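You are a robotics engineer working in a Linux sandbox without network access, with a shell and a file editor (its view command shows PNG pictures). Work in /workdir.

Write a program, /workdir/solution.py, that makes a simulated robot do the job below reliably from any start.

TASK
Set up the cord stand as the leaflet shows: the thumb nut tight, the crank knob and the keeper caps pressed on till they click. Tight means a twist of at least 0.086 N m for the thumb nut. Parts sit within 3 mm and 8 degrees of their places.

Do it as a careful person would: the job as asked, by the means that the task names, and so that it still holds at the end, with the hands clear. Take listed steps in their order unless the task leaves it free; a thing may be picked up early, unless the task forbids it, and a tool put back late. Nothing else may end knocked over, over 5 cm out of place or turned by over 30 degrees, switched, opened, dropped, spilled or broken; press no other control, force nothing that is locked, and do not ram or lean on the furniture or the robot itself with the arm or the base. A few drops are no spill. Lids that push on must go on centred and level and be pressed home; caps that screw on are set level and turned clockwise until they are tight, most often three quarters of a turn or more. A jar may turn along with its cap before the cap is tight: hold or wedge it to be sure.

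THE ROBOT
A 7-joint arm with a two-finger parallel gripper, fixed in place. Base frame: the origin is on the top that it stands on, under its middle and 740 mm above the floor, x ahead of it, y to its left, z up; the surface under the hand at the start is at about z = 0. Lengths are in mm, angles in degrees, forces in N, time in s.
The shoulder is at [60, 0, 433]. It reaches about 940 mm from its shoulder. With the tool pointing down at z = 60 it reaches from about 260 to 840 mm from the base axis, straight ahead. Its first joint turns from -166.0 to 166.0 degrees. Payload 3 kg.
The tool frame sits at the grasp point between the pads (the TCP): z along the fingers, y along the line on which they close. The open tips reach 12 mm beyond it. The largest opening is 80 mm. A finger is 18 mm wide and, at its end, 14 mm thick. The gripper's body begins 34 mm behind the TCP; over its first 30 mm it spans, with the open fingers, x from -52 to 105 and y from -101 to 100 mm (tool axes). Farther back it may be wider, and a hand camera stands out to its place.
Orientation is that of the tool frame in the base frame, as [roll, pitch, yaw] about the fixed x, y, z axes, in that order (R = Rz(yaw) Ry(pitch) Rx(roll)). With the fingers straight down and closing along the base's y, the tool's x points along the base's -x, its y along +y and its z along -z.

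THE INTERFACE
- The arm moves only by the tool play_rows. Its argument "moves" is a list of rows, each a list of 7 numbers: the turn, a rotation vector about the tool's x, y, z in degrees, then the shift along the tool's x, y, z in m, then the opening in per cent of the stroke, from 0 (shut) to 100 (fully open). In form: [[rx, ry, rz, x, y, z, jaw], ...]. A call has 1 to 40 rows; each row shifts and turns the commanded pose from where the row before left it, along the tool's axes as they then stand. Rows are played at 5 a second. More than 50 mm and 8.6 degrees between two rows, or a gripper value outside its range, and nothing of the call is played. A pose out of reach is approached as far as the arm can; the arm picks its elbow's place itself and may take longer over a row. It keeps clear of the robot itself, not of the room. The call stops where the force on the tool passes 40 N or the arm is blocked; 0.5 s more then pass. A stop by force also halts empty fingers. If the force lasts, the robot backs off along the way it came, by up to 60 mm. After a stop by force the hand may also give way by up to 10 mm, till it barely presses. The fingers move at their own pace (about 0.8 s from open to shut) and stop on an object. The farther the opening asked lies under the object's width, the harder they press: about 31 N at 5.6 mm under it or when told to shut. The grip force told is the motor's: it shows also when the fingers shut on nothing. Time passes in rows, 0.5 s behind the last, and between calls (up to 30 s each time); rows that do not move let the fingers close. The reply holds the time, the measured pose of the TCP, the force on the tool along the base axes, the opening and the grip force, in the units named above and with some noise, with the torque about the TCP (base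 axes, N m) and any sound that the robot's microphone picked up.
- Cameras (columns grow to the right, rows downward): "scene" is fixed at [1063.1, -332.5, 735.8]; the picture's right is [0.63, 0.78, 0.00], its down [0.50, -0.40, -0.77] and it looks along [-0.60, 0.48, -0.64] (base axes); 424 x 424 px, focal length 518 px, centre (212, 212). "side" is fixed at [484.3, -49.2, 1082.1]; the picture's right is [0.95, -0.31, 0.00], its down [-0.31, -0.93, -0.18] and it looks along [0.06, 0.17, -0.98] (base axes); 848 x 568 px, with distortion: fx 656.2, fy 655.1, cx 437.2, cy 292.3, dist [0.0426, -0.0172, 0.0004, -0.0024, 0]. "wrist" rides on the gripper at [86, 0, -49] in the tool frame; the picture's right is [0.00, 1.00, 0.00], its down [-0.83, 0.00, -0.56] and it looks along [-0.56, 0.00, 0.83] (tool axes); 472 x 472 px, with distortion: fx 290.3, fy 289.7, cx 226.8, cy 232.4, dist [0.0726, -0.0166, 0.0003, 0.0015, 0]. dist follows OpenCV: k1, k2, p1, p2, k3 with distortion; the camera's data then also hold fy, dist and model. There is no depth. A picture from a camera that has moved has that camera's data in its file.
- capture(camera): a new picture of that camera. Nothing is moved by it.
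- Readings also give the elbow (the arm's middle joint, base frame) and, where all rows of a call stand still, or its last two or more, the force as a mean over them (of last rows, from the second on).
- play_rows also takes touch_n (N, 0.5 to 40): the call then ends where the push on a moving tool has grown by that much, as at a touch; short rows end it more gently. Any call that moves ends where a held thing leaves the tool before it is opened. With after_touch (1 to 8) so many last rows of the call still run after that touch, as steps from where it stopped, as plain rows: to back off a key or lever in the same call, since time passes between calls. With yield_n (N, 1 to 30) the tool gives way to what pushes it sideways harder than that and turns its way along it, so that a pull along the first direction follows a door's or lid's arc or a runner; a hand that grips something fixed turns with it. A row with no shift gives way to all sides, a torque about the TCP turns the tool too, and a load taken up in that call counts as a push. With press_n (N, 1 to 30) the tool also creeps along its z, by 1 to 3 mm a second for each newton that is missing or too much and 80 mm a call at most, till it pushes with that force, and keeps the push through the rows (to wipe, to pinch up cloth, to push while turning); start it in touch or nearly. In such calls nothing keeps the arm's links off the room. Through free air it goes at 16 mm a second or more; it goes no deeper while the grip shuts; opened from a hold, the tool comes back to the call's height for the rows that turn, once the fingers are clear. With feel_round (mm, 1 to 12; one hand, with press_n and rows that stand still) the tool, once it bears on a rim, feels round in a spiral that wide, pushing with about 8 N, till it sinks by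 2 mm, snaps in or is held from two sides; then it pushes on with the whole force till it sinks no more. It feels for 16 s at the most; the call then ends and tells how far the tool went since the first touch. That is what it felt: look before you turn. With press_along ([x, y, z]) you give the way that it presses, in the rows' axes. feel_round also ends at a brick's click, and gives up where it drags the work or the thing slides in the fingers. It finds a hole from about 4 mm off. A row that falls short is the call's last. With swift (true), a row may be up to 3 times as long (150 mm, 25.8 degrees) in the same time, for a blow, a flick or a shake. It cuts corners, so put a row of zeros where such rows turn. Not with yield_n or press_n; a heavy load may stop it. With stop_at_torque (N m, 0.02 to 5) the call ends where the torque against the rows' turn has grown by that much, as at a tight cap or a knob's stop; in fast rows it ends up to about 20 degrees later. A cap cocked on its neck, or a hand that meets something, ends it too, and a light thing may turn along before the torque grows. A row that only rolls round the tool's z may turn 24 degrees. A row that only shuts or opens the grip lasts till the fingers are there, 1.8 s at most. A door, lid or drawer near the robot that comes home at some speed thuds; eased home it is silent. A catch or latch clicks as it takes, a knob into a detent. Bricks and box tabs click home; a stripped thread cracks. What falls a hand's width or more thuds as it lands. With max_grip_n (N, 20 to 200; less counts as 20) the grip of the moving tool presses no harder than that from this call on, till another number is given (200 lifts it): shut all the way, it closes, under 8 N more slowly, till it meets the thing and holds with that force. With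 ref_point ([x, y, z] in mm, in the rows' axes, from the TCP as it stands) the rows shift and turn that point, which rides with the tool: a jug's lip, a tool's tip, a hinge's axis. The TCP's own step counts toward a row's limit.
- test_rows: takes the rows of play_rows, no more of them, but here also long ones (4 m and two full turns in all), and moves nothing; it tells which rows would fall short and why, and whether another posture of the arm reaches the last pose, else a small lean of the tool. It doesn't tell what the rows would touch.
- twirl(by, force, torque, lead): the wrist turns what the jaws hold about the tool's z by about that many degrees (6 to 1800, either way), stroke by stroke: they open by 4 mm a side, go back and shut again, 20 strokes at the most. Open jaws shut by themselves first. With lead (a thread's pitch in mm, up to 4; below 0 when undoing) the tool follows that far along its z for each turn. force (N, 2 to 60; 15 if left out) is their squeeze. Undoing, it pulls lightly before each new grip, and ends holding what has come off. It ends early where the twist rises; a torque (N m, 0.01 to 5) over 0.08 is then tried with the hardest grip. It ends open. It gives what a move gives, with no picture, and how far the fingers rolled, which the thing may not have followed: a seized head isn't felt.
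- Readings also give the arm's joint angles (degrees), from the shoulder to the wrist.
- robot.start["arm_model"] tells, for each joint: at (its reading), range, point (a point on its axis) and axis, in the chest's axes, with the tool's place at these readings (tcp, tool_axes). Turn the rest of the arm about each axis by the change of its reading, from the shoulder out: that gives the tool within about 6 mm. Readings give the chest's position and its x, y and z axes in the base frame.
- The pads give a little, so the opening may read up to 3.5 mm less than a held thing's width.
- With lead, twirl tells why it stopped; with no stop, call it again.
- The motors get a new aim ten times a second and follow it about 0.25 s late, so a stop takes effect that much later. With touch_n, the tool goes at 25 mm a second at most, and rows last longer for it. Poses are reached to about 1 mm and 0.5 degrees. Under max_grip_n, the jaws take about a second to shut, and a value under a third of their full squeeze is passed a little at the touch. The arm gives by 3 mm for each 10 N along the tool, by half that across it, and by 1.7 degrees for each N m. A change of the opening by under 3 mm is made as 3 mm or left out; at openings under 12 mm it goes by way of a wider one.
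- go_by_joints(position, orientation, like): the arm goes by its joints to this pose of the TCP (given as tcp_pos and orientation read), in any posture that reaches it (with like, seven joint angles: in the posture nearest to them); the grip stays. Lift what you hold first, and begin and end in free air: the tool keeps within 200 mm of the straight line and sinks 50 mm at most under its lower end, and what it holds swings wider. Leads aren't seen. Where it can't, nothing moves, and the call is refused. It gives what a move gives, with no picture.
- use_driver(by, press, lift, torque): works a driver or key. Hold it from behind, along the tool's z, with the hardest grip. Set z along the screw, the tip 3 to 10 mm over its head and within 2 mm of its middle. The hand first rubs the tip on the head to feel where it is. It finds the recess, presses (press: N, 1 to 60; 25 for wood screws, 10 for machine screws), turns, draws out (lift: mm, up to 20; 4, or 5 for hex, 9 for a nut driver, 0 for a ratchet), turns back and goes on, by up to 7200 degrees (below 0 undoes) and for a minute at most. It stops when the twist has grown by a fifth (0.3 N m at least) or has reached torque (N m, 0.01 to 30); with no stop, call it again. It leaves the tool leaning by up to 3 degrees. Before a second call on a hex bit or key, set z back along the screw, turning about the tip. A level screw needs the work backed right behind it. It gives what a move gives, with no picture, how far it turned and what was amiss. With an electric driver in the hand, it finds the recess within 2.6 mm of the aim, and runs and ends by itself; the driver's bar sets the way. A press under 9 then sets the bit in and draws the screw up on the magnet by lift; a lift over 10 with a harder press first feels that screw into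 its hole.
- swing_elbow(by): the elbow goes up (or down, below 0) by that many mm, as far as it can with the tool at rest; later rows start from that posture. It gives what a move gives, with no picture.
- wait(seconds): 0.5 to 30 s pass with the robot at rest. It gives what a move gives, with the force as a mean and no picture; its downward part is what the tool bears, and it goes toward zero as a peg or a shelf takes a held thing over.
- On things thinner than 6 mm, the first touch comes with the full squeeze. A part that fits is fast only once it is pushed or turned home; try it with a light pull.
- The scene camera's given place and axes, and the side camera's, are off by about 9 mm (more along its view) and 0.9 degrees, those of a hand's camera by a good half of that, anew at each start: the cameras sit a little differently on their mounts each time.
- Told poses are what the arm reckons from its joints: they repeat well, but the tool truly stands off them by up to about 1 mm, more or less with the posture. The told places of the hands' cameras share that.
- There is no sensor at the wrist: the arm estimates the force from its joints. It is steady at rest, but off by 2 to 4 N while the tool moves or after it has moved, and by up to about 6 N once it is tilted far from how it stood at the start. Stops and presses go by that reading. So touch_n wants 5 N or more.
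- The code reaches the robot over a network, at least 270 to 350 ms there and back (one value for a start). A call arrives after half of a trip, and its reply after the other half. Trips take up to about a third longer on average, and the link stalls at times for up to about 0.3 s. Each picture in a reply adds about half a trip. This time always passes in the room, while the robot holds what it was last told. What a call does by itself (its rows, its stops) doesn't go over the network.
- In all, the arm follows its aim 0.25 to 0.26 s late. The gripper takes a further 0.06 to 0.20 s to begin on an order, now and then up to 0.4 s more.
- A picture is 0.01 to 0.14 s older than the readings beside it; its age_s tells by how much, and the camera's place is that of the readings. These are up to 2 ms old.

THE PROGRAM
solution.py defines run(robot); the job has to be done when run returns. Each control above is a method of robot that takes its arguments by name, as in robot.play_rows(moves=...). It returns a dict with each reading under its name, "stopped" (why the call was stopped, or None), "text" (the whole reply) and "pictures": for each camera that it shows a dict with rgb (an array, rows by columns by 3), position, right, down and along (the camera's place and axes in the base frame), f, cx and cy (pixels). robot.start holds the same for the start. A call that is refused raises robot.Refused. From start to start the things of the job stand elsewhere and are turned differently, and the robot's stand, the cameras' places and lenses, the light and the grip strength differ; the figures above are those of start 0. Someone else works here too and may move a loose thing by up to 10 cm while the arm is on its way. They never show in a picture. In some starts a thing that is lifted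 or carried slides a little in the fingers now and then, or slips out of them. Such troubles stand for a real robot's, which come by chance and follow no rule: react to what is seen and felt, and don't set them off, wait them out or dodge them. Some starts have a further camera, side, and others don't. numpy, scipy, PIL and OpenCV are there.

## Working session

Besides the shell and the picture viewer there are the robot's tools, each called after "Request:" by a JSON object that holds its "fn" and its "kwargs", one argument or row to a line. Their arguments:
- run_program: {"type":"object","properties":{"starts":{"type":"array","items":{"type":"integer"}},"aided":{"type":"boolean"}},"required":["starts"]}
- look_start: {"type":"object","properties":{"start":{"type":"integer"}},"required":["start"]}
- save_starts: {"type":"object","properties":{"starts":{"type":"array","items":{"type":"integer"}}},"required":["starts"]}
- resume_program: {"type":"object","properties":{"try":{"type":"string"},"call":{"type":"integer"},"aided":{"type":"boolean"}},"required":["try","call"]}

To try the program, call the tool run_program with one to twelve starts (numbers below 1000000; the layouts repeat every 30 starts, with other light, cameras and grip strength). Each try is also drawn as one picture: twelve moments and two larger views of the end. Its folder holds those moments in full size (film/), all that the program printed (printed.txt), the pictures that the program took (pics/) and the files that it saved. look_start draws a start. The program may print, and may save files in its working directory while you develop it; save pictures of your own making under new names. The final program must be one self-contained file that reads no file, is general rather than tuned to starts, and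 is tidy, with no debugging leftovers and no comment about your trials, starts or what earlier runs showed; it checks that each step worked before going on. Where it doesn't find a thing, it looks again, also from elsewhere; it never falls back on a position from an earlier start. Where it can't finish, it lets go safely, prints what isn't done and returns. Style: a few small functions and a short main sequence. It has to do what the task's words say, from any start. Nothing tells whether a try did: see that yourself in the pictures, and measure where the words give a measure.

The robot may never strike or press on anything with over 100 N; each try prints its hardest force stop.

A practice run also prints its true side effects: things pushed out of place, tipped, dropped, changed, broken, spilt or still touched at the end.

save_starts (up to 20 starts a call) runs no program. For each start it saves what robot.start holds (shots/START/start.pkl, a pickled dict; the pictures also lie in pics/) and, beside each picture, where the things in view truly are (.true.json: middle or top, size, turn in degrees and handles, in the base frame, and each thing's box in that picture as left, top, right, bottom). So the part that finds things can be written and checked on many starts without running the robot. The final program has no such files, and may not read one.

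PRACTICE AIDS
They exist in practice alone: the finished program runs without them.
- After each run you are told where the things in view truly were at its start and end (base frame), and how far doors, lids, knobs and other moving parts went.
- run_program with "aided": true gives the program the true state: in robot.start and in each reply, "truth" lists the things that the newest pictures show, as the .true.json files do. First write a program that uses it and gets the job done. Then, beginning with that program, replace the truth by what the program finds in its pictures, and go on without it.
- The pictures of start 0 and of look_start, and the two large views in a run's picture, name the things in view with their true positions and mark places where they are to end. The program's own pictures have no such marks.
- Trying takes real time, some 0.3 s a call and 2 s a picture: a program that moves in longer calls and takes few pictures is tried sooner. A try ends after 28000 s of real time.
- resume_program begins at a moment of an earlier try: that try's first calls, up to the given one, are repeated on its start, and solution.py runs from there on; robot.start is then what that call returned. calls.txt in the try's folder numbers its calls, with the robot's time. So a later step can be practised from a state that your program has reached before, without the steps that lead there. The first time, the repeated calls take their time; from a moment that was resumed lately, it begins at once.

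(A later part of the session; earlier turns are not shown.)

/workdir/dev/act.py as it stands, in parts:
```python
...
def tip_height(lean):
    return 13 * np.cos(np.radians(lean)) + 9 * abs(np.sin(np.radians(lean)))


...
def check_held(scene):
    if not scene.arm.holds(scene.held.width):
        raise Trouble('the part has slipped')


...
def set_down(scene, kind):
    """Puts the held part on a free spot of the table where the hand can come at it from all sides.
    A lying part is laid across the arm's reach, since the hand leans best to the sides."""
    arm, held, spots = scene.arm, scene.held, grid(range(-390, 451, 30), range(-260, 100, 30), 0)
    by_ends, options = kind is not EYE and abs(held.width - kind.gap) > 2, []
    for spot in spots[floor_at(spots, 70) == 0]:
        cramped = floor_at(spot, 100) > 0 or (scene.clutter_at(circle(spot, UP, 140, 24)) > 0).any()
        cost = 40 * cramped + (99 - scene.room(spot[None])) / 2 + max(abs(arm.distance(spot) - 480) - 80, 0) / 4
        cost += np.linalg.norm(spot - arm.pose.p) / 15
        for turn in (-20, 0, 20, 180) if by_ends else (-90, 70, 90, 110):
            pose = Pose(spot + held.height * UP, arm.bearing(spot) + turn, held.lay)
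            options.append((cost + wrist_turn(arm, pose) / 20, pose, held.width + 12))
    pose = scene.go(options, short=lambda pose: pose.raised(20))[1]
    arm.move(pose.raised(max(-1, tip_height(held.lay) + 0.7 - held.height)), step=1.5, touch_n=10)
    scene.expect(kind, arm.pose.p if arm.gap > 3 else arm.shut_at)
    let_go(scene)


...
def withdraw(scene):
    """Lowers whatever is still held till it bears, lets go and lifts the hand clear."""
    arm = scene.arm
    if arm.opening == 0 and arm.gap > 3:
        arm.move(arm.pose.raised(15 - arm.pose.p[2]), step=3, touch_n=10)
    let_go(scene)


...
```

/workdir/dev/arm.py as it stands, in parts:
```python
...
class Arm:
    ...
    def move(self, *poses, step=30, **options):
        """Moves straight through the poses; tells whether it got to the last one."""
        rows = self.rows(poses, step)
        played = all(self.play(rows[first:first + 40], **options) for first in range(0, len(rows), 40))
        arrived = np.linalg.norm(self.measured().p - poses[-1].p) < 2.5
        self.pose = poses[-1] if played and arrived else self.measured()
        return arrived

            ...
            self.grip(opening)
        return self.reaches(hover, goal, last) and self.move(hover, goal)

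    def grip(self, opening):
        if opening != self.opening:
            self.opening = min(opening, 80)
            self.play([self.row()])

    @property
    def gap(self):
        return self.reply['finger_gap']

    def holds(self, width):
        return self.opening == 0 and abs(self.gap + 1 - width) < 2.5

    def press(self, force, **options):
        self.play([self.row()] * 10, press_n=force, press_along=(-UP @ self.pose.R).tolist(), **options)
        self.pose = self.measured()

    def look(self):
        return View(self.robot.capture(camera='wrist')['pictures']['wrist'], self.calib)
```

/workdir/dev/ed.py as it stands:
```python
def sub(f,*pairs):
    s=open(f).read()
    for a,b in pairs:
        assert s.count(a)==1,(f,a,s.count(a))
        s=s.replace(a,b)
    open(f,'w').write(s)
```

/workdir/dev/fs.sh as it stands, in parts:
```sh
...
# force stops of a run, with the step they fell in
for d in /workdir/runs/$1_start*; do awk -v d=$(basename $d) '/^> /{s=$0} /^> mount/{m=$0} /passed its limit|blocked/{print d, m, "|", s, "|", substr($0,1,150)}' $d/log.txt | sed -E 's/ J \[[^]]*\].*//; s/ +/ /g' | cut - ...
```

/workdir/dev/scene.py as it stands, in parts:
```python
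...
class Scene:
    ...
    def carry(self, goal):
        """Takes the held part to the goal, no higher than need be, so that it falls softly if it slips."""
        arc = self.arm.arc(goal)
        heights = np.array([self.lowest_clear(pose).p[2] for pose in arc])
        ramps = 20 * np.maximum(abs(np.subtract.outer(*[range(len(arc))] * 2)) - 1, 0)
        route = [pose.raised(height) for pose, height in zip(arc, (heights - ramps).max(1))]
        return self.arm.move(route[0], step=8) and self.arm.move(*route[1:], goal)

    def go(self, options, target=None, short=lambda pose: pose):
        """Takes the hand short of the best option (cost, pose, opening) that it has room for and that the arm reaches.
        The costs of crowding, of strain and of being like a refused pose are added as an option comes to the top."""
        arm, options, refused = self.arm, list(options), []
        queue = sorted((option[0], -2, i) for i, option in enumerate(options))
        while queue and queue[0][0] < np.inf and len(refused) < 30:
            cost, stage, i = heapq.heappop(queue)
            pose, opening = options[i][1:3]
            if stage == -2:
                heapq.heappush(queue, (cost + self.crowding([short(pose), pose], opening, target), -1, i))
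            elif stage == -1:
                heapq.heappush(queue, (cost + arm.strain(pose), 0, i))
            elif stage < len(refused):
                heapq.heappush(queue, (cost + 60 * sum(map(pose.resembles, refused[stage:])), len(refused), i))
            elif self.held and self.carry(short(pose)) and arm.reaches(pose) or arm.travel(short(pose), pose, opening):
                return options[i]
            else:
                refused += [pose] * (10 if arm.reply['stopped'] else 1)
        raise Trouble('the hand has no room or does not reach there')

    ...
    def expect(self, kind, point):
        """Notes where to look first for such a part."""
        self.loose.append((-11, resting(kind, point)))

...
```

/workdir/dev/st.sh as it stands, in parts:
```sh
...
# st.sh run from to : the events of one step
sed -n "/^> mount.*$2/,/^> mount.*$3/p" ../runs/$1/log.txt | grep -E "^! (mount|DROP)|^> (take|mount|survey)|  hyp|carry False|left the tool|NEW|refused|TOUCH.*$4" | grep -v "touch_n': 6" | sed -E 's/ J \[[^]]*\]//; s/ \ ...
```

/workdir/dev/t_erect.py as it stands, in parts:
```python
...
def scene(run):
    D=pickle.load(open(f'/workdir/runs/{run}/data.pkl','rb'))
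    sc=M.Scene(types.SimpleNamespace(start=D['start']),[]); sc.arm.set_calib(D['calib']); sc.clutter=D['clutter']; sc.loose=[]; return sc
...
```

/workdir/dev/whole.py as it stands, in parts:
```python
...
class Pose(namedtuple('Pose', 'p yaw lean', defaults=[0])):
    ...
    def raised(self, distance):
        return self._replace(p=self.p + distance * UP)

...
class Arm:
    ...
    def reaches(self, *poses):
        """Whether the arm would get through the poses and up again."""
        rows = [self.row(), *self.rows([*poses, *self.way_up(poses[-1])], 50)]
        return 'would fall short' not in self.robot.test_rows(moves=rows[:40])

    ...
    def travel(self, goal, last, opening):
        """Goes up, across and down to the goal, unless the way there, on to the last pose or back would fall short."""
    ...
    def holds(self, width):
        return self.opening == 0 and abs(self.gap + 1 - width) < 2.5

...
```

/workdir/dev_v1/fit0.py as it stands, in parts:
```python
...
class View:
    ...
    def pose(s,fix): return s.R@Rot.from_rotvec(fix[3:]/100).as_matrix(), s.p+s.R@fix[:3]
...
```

Request:
{"fn": "run_program", "kwargs": {
  "starts": [263,264,265,267,269,277,280,281],
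  "aided": true
}}

```text
start 263: the program ran to its end; ended at 437 s after 281 calls; force stops 0; side effects: none; picture: runs/068_start263/film.png
truly, at the start (base frame, mm): cord spool middle [360.0, -171.0, 37.0], turned -125.0 degrees; guide eye middle [270.0, -195.0, 33.0], turned 0.0 degrees; tension disc middle [265.0, -633.0, 19.0], turned -90.0 degrees; cord spool middle [350.0, -271.0, 37.0], turned -90.0 degrees; guide eye middle [270.0, -265.0, 33.0], turned 0.0 degrees; tension disc middle [265.0, -688.0, 19.0], turned -90.0 degrees; tension spring middle [155.0, -766.0, 5.0], turned -51.0 degrees; measuring wheel middle [350.0, -663.0, 21.0], turned -90.0 degrees; pinch roller middle [156.0, -697.0, 12.0], turned 171.0 degrees; thumb nut middle [100.0, -608.0, 7.0], turned 133.0 degrees; crank knob middle [108.0, -661.0, 8.0], turned -138.0 degrees; keeper cap middle [102.0, -173.0, 8.0], turned -1.0 degrees; keeper cap middle [231.0, -162.0, 17.0], turned -118.0 degrees; keeper cap middle [71.0, -425.0, 8.0], turned -159.0 degrees
truly, at the end (base frame, mm): cord spool middle [360.0, -171.0, 37.0], turned -125.0 degrees; guide eye middle [315.0, -415.0, 47.0], turned 91.0 degrees; tension disc middle [265.0, -633.0, 19.0], turned -90.0 degrees; cord spool middle [350.0, -271.0, 37.0], turned -90.0 degrees; guide eye middle [255.0, -415.0, 47.0], turned -90.0 degrees; tension disc middle [265.0, -688.0, 19.0], turned -90.0 degrees; tension spring middle [155.0, -766.0, 5.0], turned -51.0 degrees; measuring wheel middle [350.0, -663.0, 21.0], turned -90.0 degrees; pinch roller middle [156.0, -697.0, 12.0], turned 171.0 degrees; thumb nut middle [100.0, -608.0, 7.0], turned 133.0 degrees; crank knob middle [108.0, -661.0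, 8.0], turned -138.0 degrees; keeper cap middle [102.0, -173.0, 8.0], turned -1.0 degrees; keeper cap middle [231.0, -162.0, 17.0], turned -118.0 degrees; keeper cap middle [71.0, -425.0, 8.0], turned -159.0 degrees; cord stand base middle [285.0, -455.0, 51.0], turned -90.0 degrees; cord stand parts board middle [285.0, -455.0, 10.0], turned -90.0 degrees
guide eye: the part has slipped
guide eye: the part has slipped
The cord stand is set up.
CHECK ok

start 264: the program ran to its end; ended at 636 s after 384 calls; force stops 0; side effects: none; picture: runs/068_start264/film.png
truly, at the start (base frame, mm): cord spool middle [719.0, -420.0, 33.0], turned -96.0 degrees; guide eye middle [705.0, -270.0, 33.0], turned -90.0 degrees; tension disc middle [267.0, -265.0, 19.0], turned -180.0 degrees; cord spool middle [626.0, -326.0, 37.0], turned -67.0 degrees; guide eye middle [635.0, -270.0, 33.0], turned -90.0 degrees; tension disc middle [212.0, -265.0, 19.0], turned -180.0 degrees; tension spring middle [126.0, -213.0, 8.0], turned 148.0 degrees; measuring wheel middle [237.0, -350.0, 21.0], turned -180.0 degrees; pinch roller middle [218.0, -166.0, 16.0], turned -11.0 degrees; thumb nut middle [395.0, -114.0, 7.0], turned -129.0 degrees; crank knob middle [211.0, -225.0, 17.0], turned -28.0 degrees; keeper cap middle [669.0, -123.0, 8.0], turned 118.0 degrees; keeper cap middle [749.0, -9.0, 8.0], turned -69.0 degrees; keeper cap middle [632.0, -46.0, 8.0], turned 57.0 degrees; blue cloth middle [25.0, -532.0, 22.0], its own corners [[3.0, -558.0, 9.0], [-116.0, -537.0, 10.0], [-29.0, -584.0, 25.0], [106.0, -454.0, 1.0]], 21% lying open; cord stand leaflet middle [396.0, -556.0, 133.0], turned -178.0 degrees
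truly, at the end (base frame, mm): cord spool middle [720.0, -420.0, 33.0], turned -96.0 degrees; guide eye middle [486.0, -255.0, 47.0], turned 0.0 degrees; tension disc middle [267.0, -265.0, 19.0], turned 180.0 degrees; cord spool middle [626.0, -326.0, 37.0], turned -67.0 degrees; guide eye middle [485.0, -315.0, 47.0], turned 1.0 degrees; tension disc middle [212.0, -265.0, 19.0], turned 180.0 degrees; tension spring middle [126.0, -213.0, 8.0], turned 148.0 degrees; measuring wheel middle [237.0, -350.0, 21.0], turned 180.0 degrees; pinch roller middle [218.0, -166.0, 16.0], turned -11.0 degrees; thumb nut middle [395.0, -114.0, 7.0], turned -129.0 degrees; crank knob middle [213.0, -225.0, 17.0], turned -27.0 degrees; keeper cap middle [669.0, -123.0, 8.0], turned 118.0 degrees; keeper cap middle [749.0, -9.0, 8.0], turned -69.0 degrees; keeper cap middle [632.0, -46.0, 8.0], turned 57.0 degrees; cord stand base middle [445.0, -285.0, 51.0], turned 180.0 degrees; cord stand parts board middle [445.0, -285.0, 10.0], turned 180.0 degrees
guide eye: the part has slipped
guide eye: the part has slipped
guide eye: the part has slipped
The cord stand is set up.
CHECK ok

start 265: the program ran to its end; ended at 459 s after 302 calls; force stops 0; side effects: none; picture: runs/068_start265/film.png
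truly, at the start (base frame, mm): cord spool middle [763.0, -350.0, 37.0], turned 180.0 degrees; guide eye middle [755.0, -270.0, 33.0], turned -90.0 degrees; tension disc middle [317.0, -265.0, 19.0], turned 180.0 degrees; cord spool middle [670.0, -345.0, 37.0], turned 81.0 degrees; guide eye middle [685.0, -270.0, 33.0], turned -90.0 degrees; tension disc middle [262.0, -265.0, 19.0], turned 180.0 degrees; tension spring middle [253.0, -220.0, 17.0], turned -45.0 degrees; measuring wheel middle [289.0, -387.0, 21.0], turned 67.0 degrees; pinch roller middle [128.0, -271.0, 7.0], turned 15.0 degrees; thumb nut middle [515.0, -88.0, 7.0], turned -137.0 degrees; crank knob middle [253.0, -183.0, 17.0], turned -126.0 degrees; keeper cap middle [799.0, -172.0, 17.0], turned 45.0 degrees; keeper cap middle [765.0, -49.0, 8.0], turned 129.0 degrees; keeper cap middle [374.0, -114.0, 8.0], turned -21.0 degrees; cord stand base middle [495.0, -285.0, 51.0], turned 180.0 degrees; cord stand parts board middle [495.0, -285.0, 10.0], turned 180.0 degrees
truly, at the end (base frame, mm): cord spool middle [763.0, -350.0, 37.0], turned 180.0 degrees; guide eye middle [535.0, -255.0, 47.0], turned 0.0 degrees; tension disc middle [317.0, -265.0, 19.0], turned 180.0 degrees; cord spool middle [670.0, -345.0, 37.0], turned 81.0 degrees; guide eye middle [535.0, -315.0, 47.0], turned 0.0 degrees; tension disc middle [262.0, -265.0, 19.0], turned 180.0 degrees; tension spring middle [253.0, -220.0, 17.0], turned -45.0 degrees; measuring wheel middle [289.0, -387.0, 21.0], turned 67.0 degrees; pinch roller middle [128.0, -271.0, 7.0], turned 15.0 degrees; thumb nut middle [515.0, -88.0, 7.0], turned -137.0 degrees; crank knob middle [254.0, -185.0, 17.0], turned -64.0 degrees; keeper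 cap middle [799.0, -172.0, 17.0], turned 45.0 degrees; keeper cap middle [765.0, -49.0, 8.0], turned 129.0 degrees; keeper cap middle [374.0, -114.0, 8.0], turned -21.0 degrees; cord stand base middle [495.0, -285.0, 51.0], turned 180.0 degrees; cord stand parts board middle [495.0, -285.0, 10.0], turned 180.0 degrees
guide eye: the part has slipped
guide eye: the part has slipped
guide eye: the part has slipped
The cord stand is set up.
CHECK ok

start 267: the program ran to its end; ended at 759 s after 439 calls; force stops 0; side effects: none; picture: runs/068_start267/film.png
truly, at the start (base frame, mm): cord spool middle [392.0, 81.0, 37.0], turned -112.0 degrees; guide eye middle [329.0, -18.0, 33.0], turned 45.0 degrees; tension disc middle [635.0, -331.0, 19.0], turned -45.0 degrees; cord spool middle [595.0, -62.0, 32.0], turned -125.0 degrees; guide eye middle [378.0, -67.0, 33.0], turned 45.0 degrees; tension disc middle [674.0, -370.0, 19.0], turned -45.0 degrees; tension spring middle [718.0, -520.0, 8.0], turned -41.0 degrees; measuring wheel middle [716.0, -292.0, 21.0], turned -45.0 degrees; pinch roller middle [544.0, -470.0, 7.0], turned -10.0 degrees; thumb nut middle [426.0, -319.0, 7.0], turned 167.0 degrees; crank knob middle [700.0, -491.0, 8.0], turned -36.0 degrees; keeper cap middle [263.0, -152.0, 8.0], turned 128.0 degrees; keeper cap middle [245.0, -12.0, 10.0], turned 39.0 degrees; keeper cap middle [303.0, -293.0, 8.0], turned -98.0 degrees; cord stand leaflet middle [661.0, 61.0, 133.0], turned -44.0 degrees; green handle middle [371.0, 244.0, 30.0], turned -45.0 degrees
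truly, at the end (base frame, mm): cord spool middle [392.0, 81.0, 37.0], turned -112.0 degrees; guide eye middle [517.0, -141.0, 47.0], turned -45.0 degrees; tension disc middle [635.0, -331.0, 19.0], turned -45.0 degrees; cord spool middle [596.0, -62.0, 32.0], turned -125.0 degrees; guide eye middle [474.0, -184.0, 47.0], turned -45.0 degrees; tension disc middle [674.0, -370.0, 19.0], turned -45.0 degrees; tension spring middle [718.0, -520.0, 8.0], turned -41.0 degrees; measuring wheel middle [716.0, -292.0, 21.0], turned -45.0 degrees; pinch roller middle [544.0, -470.0, 7.0], turned -10.0 degrees; thumb nut middle [426.0, -319.0, 7.0], turned 167.0 degrees; crank knob middle [700.0, -491.0, 8.0], turned -36.0 degrees; keeper cap middle [263.0, -152.0, 8.0], turned 128.0 degrees; keeper cap middle [245.0, -12.0, 10.0], turned 39.0 degrees; keeper cap middle [303.0, -293.0, 8.0], turned -98.0 degrees; cord stand base middle [523.0, -191.0, 51.0], turned -45.0 degrees; cord stand parts board middle [523.0, -191.0, 10.0], turned -45.0 degrees
guide eye: the part has slipped
guide eye: the part does not stay upright
The cord stand is set up.
CHECK ok

start 269: the program ran to its end; ended at 388 s after 249 calls; force stops 0; side effects: none; picture: runs/068_start269/film.png
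truly, at the start (base frame, mm): cord spool middle [165.0, 416.0, 34.0], turned -153.0 degrees; guide eye middle [195.0, 270.0, 33.0], turned 90.0 degrees; tension disc middle [633.0, 265.0, 19.0], turned 0.0 degrees; cord spool middle [274.0, 404.0, 37.0], turned 123.0 degrees; guide eye middle [265.0, 270.0, 33.0], turned 90.0 degrees; tension disc middle [688.0, 265.0, 19.0], turned 0.0 degrees; tension spring middle [799.0, 217.0, 8.0], turned 16.0 degrees; measuring wheel middle [674.0, 395.0, 21.0], turned -167.0 degrees; pinch roller middle [744.0, 242.0, 16.0], turned -49.0 degrees; thumb nut middle [557.0, 156.0, 8.0], turned -25.0 degrees; crank knob middle [693.0, 104.0, 8.0], turned -74.0 degrees; keeper cap middle [195.0, 151.0, 10.0], turned 4.0 degrees; keeper cap middle [229.0, 274.0, 17.0], turned 90.0 degrees; keeper cap middle [325.0, 97.0, 8.0], turned -45.0 degrees; cord stand base middle [455.0, 285.0, 51.0], turned 0.0 degrees; cord stand parts board middle [455.0, 285.0, 10.0], turned 0.0 degrees
truly, at the end (base frame, mm): cord spool middle [165.0, 417.0, 34.0], turned -153.0 degrees; guide eye middle [415.0, 255.0, 47.0], turned 180.0 degrees; tension disc middle [633.0, 265.0, 19.0], turned 0.0 degrees; cord spool middle [274.0, 404.0, 37.0], turned 123.0 degrees; guide eye middle [415.0, 315.0, 47.0], turned 0.0 degrees; tension disc middle [688.0, 265.0, 19.0], turned 0.0 degrees; tension spring middle [799.0, 217.0, 8.0], turned 16.0 degrees; measuring wheel middle [674.0, 395.0, 21.0], turned -167.0 degrees; pinch roller middle [744.0, 242.0, 16.0], turned -49.0 degrees; thumb nut middle [557.0, 156.0, 8.0], turned -25.0 degrees; crank knob middle [693.0, 104.0, 8.0], turned -74.0 degrees; keeper cap middle [195.0, 151.0, 10.0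], turned 4.0 degrees; keeper cap middle [229.0, 274.0, 17.0], turned 89.0 degrees; keeper cap middle [325.0, 97.0, 8.0], turned -45.0 degrees; cord stand base middle [455.0, 285.0, 51.0], turned 0.0 degrees; cord stand parts board middle [455.0, 285.0, 10.0], turned 0.0 degrees
guide eye: the part has slipped
guide eye: the fingers did not find the part
The cord stand is set up.
CHECK ok

start 277: the program ran to its end; ended at 263 s after 177 calls; force stops 0; side effects: none; picture: runs/068_start277/film.png
truly, at the start (base frame, mm): cord spool middle [737.0, 269.0, 37.0], turned -135.0 degrees; guide eye middle [689.0, 308.0, 33.0], turned -45.0 degrees; tension disc middle [376.0, 2.0, 19.0], turned -135.0 degrees; cord spool middle [692.0, 198.0, 37.0], turned -135.0 degrees; guide eye middle [640.0, 258.0, 33.0], turned -45.0 degrees; tension disc middle [337.0, -37.0, 19.0], turned -135.0 degrees; tension spring middle [266.0, -80.0, 5.0], turned -45.0 degrees; measuring wheel middle [415.0, -80.0, 21.0], turned -135.0 degrees; pinch roller middle [180.0, 30.0, 7.0], turned -17.0 degrees; thumb nut middle [479.0, 257.0, 10.0], turned 0.0 degrees; crank knob middle [218.0, -43.0, 8.0], turned -176.0 degrees; keeper cap middle [670.0, 500.0, 8.0], turned -170.0 degrees; keeper cap middle [683.0, 397.0, 8.0], turned 13.0 degrees; keeper cap middle [383.0, 143.0, 17.0], turned -116.0 degrees; blue cloth middle [394.0, -358.0, 22.0], its own corners [[397.0, -392.0, 9.0], [298.0, -461.0, 10.0], [393.0, -433.0, 25.0], [396.0, -246.0, 1.0]], 21% lying open; cord stand base middle [516.0, 113.0, 51.0], turned -135.0 degrees
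truly, at the end (base frame, mm): cord spool middle [737.0, 269.0, 37.0], turned -135.0 degrees; guide eye middle [565.0, 121.0, 47.0], turned -135.0 degrees; tension disc middle [376.0, 2.0, 19.0], turned -135.0 degrees; cord spool middle [692.0, 198.0, 37.0], turned -135.0 degrees; guide eye middle [524.0, 163.0, 47.0], turned 45.0 degrees; tension disc middle [337.0, -37.0, 19.0], turned -135.0 degrees; measuring wheel middle [415.0, -80.0, 21.0], turned -135.0 degrees; pinch roller middle [180.0, 30.0, 7.0], turned -17.0 degrees; thumb nut middle [479.0, 257.0, 10.0], turned 0.0 degrees; crank knob middle [218.0, -43.0, 8.0], turned -176.0 degrees; keeper cap middle [670.0, 500.0, 8.0], turned -170.0 degrees; keeper cap middle [683.0, 397.0, 8.0], turned 13.0 degrees; keeper cap middle [383.0, 143.0, 17.0], turned -116.0 degrees; cord stand base middle [516.0, 113.0, 51.0], turned -135.0 degrees; cord stand parts board middle [516.0, 113.0, 10.0], turned -135.0 degrees; cord stand leaflet middle [776.0, -30.0, 133.0], turned -135.0 degrees
The cord stand is set up.
CHECK ok

start 280: the program ran to its end; ended at 635 s after 396 calls; force stops 0; side effects: none; picture: runs/068_start280/film.png
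truly, at the start (base frame, mm): cord spool middle [778.0, 309.0, 37.0], turned 36.0 degrees; guide eye middle [689.0, 379.0, 33.0], turned -45.0 degrees; tension disc middle [376.0, 72.0, 19.0], turned -135.0 degrees; cord spool middle [658.0, 134.0, 33.0], turned -153.0 degrees; guide eye middle [640.0, 329.0, 33.0], turned -45.0 degrees; tension disc middle [337.0, 33.0, 19.0], turned -135.0 degrees; tension spring middle [254.0, -22.0, 8.0], turned -13.0 degrees; measuring wheel middle [433.0, -32.0, 21.0], turned 94.0 degrees; pinch roller middle [171.0, 105.0, 7.0], turned -154.0 degrees; thumb nut middle [481.0, 388.0, 7.0], turned -41.0 degrees; crank knob middle [299.0, 16.0, 17.0], turned -87.0 degrees; keeper cap middle [656.0, 419.0, 17.0], turned 176.0 degrees; keeper cap middle [601.0, 501.0, 8.0], turned -38.0 degrees; keeper cap middle [522.0, 414.0, 8.0], turned -154.0 degrees; cord stand base middle [516.0, 184.0, 51.0], turned -135.0 degrees
truly, at the end (base frame, mm): cord spool middle [778.0, 309.0, 37.0], turned 36.0 degrees; guide eye middle [524.0, 234.0, 47.0], turned 45.0 degrees; tension disc middle [376.0, 72.0, 19.0], turned -135.0 degrees; cord spool middle [659.0, 134.0, 33.0], turned -153.0 degrees; guide eye middle [566.0, 191.0, 47.0], turned 45.0 degrees; tension disc middle [337.0, 33.0, 19.0], turned -135.0 degrees; tension spring middle [254.0, -22.0, 8.0], turned -13.0 degrees; measuring wheel middle [433.0, -32.0, 21.0], turned 94.0 degrees; pinch roller middle [171.0, 105.0, 7.0], turned -154.0 degrees; thumb nut middle [481.0, 388.0, 7.0], turned -41.0 degrees; crank knob middle [300.0, 14.0, 17.0], turned -87.0 degrees; keeper cap middle [656.0, 419.0, 17.0], turned 176.0 degrees; keeper cap middle [601.0, 501.0, 8.0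], turned -38.0 degrees; keeper cap middle [522.0, 414.0, 8.0], turned -154.0 degrees; cord stand base middle [516.0, 184.0, 51.0], turned -135.0 degrees; cord stand parts board middle [516.0, 184.0, 10.0], turned -135.0 degrees
guide eye: the part has slipped
guide eye: the part has slipped
guide eye: the part is no longer there
The cord stand is set up.
CHECK ok

start 281: the program ran to its end; ended at 580 s after 350 calls; force stops 3, the hardest at 40 N; side effects: none; picture: runs/068_start281/film.png
truly, at the start (base frame, mm): cord spool middle [830.0, 229.0, 33.0], turned -151.0 degrees; guide eye middle [689.0, 308.0, 33.0], turned -45.0 degrees; tension disc middle [376.0, 2.0, 19.0], turned -135.0 degrees; cord spool middle [671.0, 81.0, 34.0], turned 55.0 degrees; guide eye middle [640.0, 258.0, 33.0], turned -45.0 degrees; tension disc middle [337.0, -37.0, 19.0], turned -135.0 degrees; tension spring middle [216.0, -163.0, 8.0], turned 35.0 degrees; measuring wheel middle [415.0, -80.0, 21.0], turned -135.0 degrees; pinch roller middle [236.0, -3.0, 16.0], turned -37.0 degrees; thumb nut middle [371.0, 220.0, 7.0], turned -65.0 degrees; crank knob middle [213.0, 52.0, 8.0], turned 127.0 degrees; keeper cap middle [564.0, 435.0, 8.0], turned -31.0 degrees; keeper cap middle [558.0, 372.0, 8.0], turned -86.0 degrees; keeper cap middle [374.0, 285.0, 8.0], turned 177.0 degrees
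truly, at the end (base frame, mm): cord spool middle [830.0, 229.0, 33.0], turned -151.0 degrees; guide eye middle [565.0, 120.0, 47.0], turned 45.0 degrees; tension disc middle [376.0, 2.0, 19.0], turned -135.0 degrees; cord spool middle [671.0, 81.0, 34.0], turned 55.0 degrees; guide eye middle [523.0, 162.0, 47.0], turned 45.0 degrees; tension disc middle [337.0, -37.0, 19.0], turned -135.0 degrees; tension spring middle [216.0, -163.0, 8.0], turned 35.0 degrees; measuring wheel middle [415.0, -80.0, 21.0], turned -135.0 degrees; pinch roller middle [236.0, -3.0, 16.0], turned -37.0 degrees; thumb nut middle [371.0, 220.0, 7.0], turned -65.0 degrees; crank knob middle [213.0, 52.0, 8.0], turned 127.0 degrees; keeper cap middle [564.0, 435.0, 8.0], turned -31.0 degrees; keeper cap middle [558.0, 372.0, 8.0], turned -86.0 degrees; keeper cap middle [374.0, 285.0, 8.0], turned 177.0 degrees; cord stand base middle [516.0, 113.0, 51.0], turned -135.0 degrees; cord stand parts board middle [516.0, 113.0, 10.0], turned -135.0 degrees
guide eye: the fingers did not find the part
guide eye: the hand has no room or does not reach there
The cord stand is set up.
CHECK ok
```

```bash
cd /workdir/dev; for s in 267 281; do echo == $s; grep -E "^! (mount|DROP|take)|^> (take|mount|survey)|  hyp|  stem|nogo|refused|passed its limit" ../runs/068_start$s/log.txt | sed -E 's/ J \[[^]]*\]//; s/ +/ /g; s/ \| c[^@]*@/ @/' | cut -c1-170 | grep -v "^ stem" | head -44; done
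```

```text
== 267
> survey [call 26]
> mount guide eye 23 [call 86]
 hyp c-5.0 m8.1 t90 @[-189.8 -14.9 47. ] t90 az87 truth d=[ -0.3 -1.2 -14. ] tilt 0 yaw 90
> take G(c0 P([-189.8 -14.9 53. ] y177 l0) w8/26 lay0 h44 True) d326 rel143 [call 107]
! DROP guide eye P([-141.1 3.2 149.8] y148 l-0) row 2/14
! mount TROUBLE the part has slipped
> mount guide eye 23 [call 120]
 hyp c-6.7 m4.6 t4 @[-146.9 -35.3 11.5] t4 az-155 truth d=[-9.3 9.4 1.5] tilt 90 yaw 170
> take G(c151 P([-160.3 -20.5 24.9] y147 l20) w8/28 lay20 h16 False) d348 rel117 [call 141]
! DROP guide eye P([-160.2 -20.7 102.5] y147 l20) row 8/16
 hyp c-6.2 m7.0 t0 @[-143.3 -31. 11.9] t0 az0 truth d=[-12.3 7.2 1.1] tilt 90 yaw 143
> take G(c144 P([-159.8 -19.8 22.5] y-19 l0) w8/28 lay0 h13 False) d349 rel-49 [call 177]
 hyp c-7.3 m6.3 t0 @[ 97.3 -212. 3.3] t0 az0 truth d=[ -5.4 -14.1 0.7] tilt 90 yaw -114
> take G(c51 P([ 98.1 -210.1 16.1] y66 l50) w18/36 lay-40 h40 False) d561 rel68 [call 208]
! DROP guide eye P([ 0.3 -229.6 71.6] y106 l-40) row 11/14
 hyp c-7.4 m5.2 t0 @[ 9.3 -186. 3. ] t0 az0 truth d=[ 2. -16. 1.] tilt 90 yaw -84
> take G(c130 P([ 12.7 -217.8 13.5] y96 l0) w8/26 lay0 h13 False) d476 rel99 [call 243]
 hyp c-8.3 m4.5 t0 @[ 111.4 -200.1 3. ] t0 az0 truth d=[ 4.6 -14.6 1. ] tilt 90 yaw -74
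> take G(c120 P([ 110.8 -198.2 13.5] y106 l0) w18/36 lay0 h19 False) d573 rel106 [call 274]
! mount TROUBLE the part does not stay upright
> mount guide eye 23 [call 285]
 hyp c-7.1 m6.5 t0 @[ 28.8 -231.5 2.9] t0 az0 truth d=[ -6.1 -14.3 1.1] tilt 90 yaw -114
> take G(c120 P([ 29.6 -229.7 13.5] y66 l0) w18/36 lay0 h19 False) d493 rel70 [call 306]
 hyp c-7.8 m5.5 t0 @[ 119.1 -231.4 2.9] t0 az0 truth d=[ -6. -14.4 1.1] tilt 90 yaw -114
> take G(c51 P([ 120. -229.6 16.1] y66 l50) w18/36 lay-40 h40 False) d584 rel70 [call 337]
 hyp c-7.2 m8.0 t90 @[-260.3 -15.2 46.7] t90 az93 truth d=[ 0.8 -0.8 -13.7] tilt 0 yaw 90
> take G(c0 P([-260.3 -15.2 53. ] y-177 l0) w8/26 lay0 h44 True) d270 rel141 [call 369]
> mount guide eye 23 [call 392]
 hyp c-7.7 m5.4 t90 @[ 27.1 -218.6 38.5] t90 az107 truth d=[ -0.2 -0.4 -14.5] tilt 0 yaw -74
> take G(c0 P([ 27.1 -218.6 44. ] y17 l0) w8/26 lay0 h44 True) d490 rel20 [call 412]
== 281
> survey [call 26]
> mount guide eye 23 [call 86]
 hyp c-6.9 m6.5 t90 @[-260.1 -15.1 46.7] t90 az94 truth d=[ 0.1 0.7 -13.7] tilt 0 yaw 90
> take G(c0 P([-260.1 -15.1 53. ] y-176 l0) w8/26 lay0 h44 True) d700 rel23 [call 107]
! DROP guide eye P([-54.7 29.5 149.8] y-96 l-0) row 12/17
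! mount TROUBLE the fingers did not find the part
> mount guide eye 23 [call 124]
 hyp c-7.8 m5.9 t90 @[-78.9 27.2 60.8] t90 az-11 truth d=[ 0. 0.4 -13.8] tilt 0 yaw 165
> take G(c25 P([-78.9 27.2 63. ] y169 l0) w18/36 lay0 h40 True) d552 rel18 [call 145]
> mount guide eye 23 [call 168]
 hyp c-6.0 m8.0 t90 @[-190. -14.7 46.8] t90 az93 truth d=[ 0.1 0.8 -13.8] tilt 0 yaw 90
> take G(c0 P([-190. -14.7 53. ] y-177 l0) w8/26 lay0 h44 True) d635 rel24 [call 188]
! DROP guide eye P([-39.6 -30.4 121. ] y-90 l-0) row 13/16
 #199 play_rows 5 t=303 [523.6, 163.7, 98.5] F [0.6, 0.3, 1.9] gap 0.2 0.1 ['stops so far: 1, the hardest at 40 N', 'stopped in row 5: the force on the tool passed its li
 travel refused P([-40. -30. 67.] y-90 l0) d491 rel116
 #201 play_rows 28 t=312 [523.4, 163.1, 98.6] F [1.4, 0.9, 0.3] gap 0.0 0.1 ['stops so far: 2, the hardest at 40 N', 'stopped in row 28: the force on the tool passed its 
 carry False P([-40. -30. 92.] y90 l0) d491 rel-64 [52.0, 36.0, -26.0, 132.0, 45.0, 21.0, 32.0] stopped in row 28: the force on the tool passed its limit at 40 N (the rea
 #205 play_rows 5 t=318 [522.5, 163.1, 98.6] F [0.5, -0.2, 1.6] gap 0.0 0.0 ['stops so far: 3, the hardest at 40 N', 'stopped in row 5: the force on the tool passed its l
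 travel refused P([-40. -30. 67.] y90 l0) d491 rel-64
 nogo 2 options guide eye@[-40. -30. 67.] t0 az0 near: ['12 spring@[ 26.1 -57.3 31. ] t0 az0', '14 pinch roller@[ 4.2 -57.6 30. ] t0 az0', '3 spring@[-24.7 -99.8 17. ] t0
! mount TROUBLE the hand has no room or does not reach there
> mount guide eye 23 [call 207]
 hyp c-3.8 m11.7 t0 @[-91.7 -24.8 25.5] t0 az0 truth d=[14.1 -1.3 1.5] tilt 90 yaw -126
> take G(c156 P([-67.3 -29.6 38.9] y157 l-20) w8/28 lay-20 h16 False) d516 rel1 [call 226]
! DROP guide eye P([-149.4 -229.8 54.4] y-112 l-20) row 21/24
 hyp c-8.1 m5.2 t0 @[-159.6 -255.5 2.4] t0 az0 truth d=[ 5.2 14.6 1.6] tilt 90 yaw -111
> take G(c120 P([-160.4 -257.4 13.5] y-112 l0) w18/36 lay0 h19 False) d563 rel67 [call 261]
 hyp c-8.0 m5.3 t0 @[ -87.7 -228.2 2.5] t0 az0 truth d=[ 4.7 14.7 1.5] tilt 90 yaw -109
> take G(c51 P([ -88.3 -230.1 16.1] y-108 l50) w18/36 lay-40 h40 False) d490 rel73 [call 292]
 hyp c-7.5 m5.8 t90 @[-214. -243.5 37.4] t90 az68 truth d=[ 0.2 1.3 -13.4] tilt 0 yaw -111
> take G(c0 P([-214. -243.5 44. ] y158 l0) w8/26 lay0 h44 True) d616 rel-22 [call 323]
```

```bash
cd /workdir/dev; python3 - <<'E'
from ed import sub
sub('scene.py',("""            elif self.held and self.carry(short(pose)) and arm.reaches(pose) or arm.travel(short(pose), pose, opening):
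""","""            elif self.approach(short(pose), pose, opening):
"""),
('''    def go(self, options,''','''    def approach(self, goal, last, opening):
        """Goes to the goal if the arm reaches on to the last pose. Where a carried part slips out, the hand stays."""
        arm = self.arm
        done = self.held and (self.carry(goal) and arm.reaches(last) or not arm.holds(self.held.width))
        return done or arm.travel(goal, last, opening)

    def go(self, options,'''))
sub('act.py',("""    pose = scene.go(options, short=lambda pose: pose.raised(20))[1]
""","""    pose = scene.go(options, short=lambda pose: pose.raised(20))[1]
    check_held(scene)
"""))
E
grep -n "scene.held\|self.held" act.py scene.py
```

```text
act.py:110:    scene.held = grasp
act.py:114:    if not scene.arm.holds(scene.held.width):
act.py:138:    scene.held, arm.load = None, 0
act.py:151:    arm, held, spots = scene.arm, scene.held, grid(range(-390, 451, 30), range(-260, 100, 30), 0)
act.py:197:    arm, kind, post, width = scene.arm, step.kind, step.post, scene.held.width
act.py:205:        close_on(scene, home.raised(4 * bool(kind.bevel)), scene.held)
act.py:297:    if scene.held:
scene.py:19:        self.held = None   # the grasp of the part in the fingers
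scene.py:56:            points = self.arm.outline(pose, self.held.width)
scene.py:73:        done = self.held and (self.carry(goal) and arm.reaches(last) or not arm.holds(self.held.width))
```

```bash
cd /workdir/dev; python3 - <<'E'
from ed import sub
sub('scene.py',("or not arm.holds(self.held.width))","or not arm.loaded)"))
sub('arm.py',("""    def holds(self, width):""","""    @property
    def loaded(self):
        return self.opening == 0 and self.gap > 3

    def holds(self, width):"""))
sub('act.py',("""    check_held(scene)
    arm.move(pose.raised(max(-1, tip_height(held.lay) + 0.7 - held.height)), step=1.5, touch_n=10)
    scene.expect(kind, arm.pose.p if arm.gap > 3 else arm.shut_at)
""","""    if arm.loaded:
        arm.move(pose.raised(max(-1, tip_height(held.lay) + 0.7 - held.height)), step=1.5, touch_n=10)
    scene.expect(kind, arm.pose.p if arm.loaded else arm.shut_at)
"""),
("""    if arm.opening == 0 and arm.gap > 3:
        arm.move(""","""    if arm.loaded:
        arm.move("""),
("""    if arm.opening == 0 and arm.gap > 3:
        with suppress""","""    if arm.loaded:
        with suppress"""),
("""        scene.expect(kind, arm.pose.p if arm.gap > 3 else arm.shut_at)
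    withdraw""","""        scene.expect(kind, arm.pose.p if arm.loaded else arm.shut_at)
    withdraw"""))
E
echo '{"max":4,"per":1,"seed":5,"p":0.35}' > inject.json; python3 mk.py dev
```

```text
undefined: set() lines 1356 longest 126
eye [(0, 0, 0, 44, 8), (51, 50, -40, 40, 18), (44, 50, -32, 45, 8)]
```

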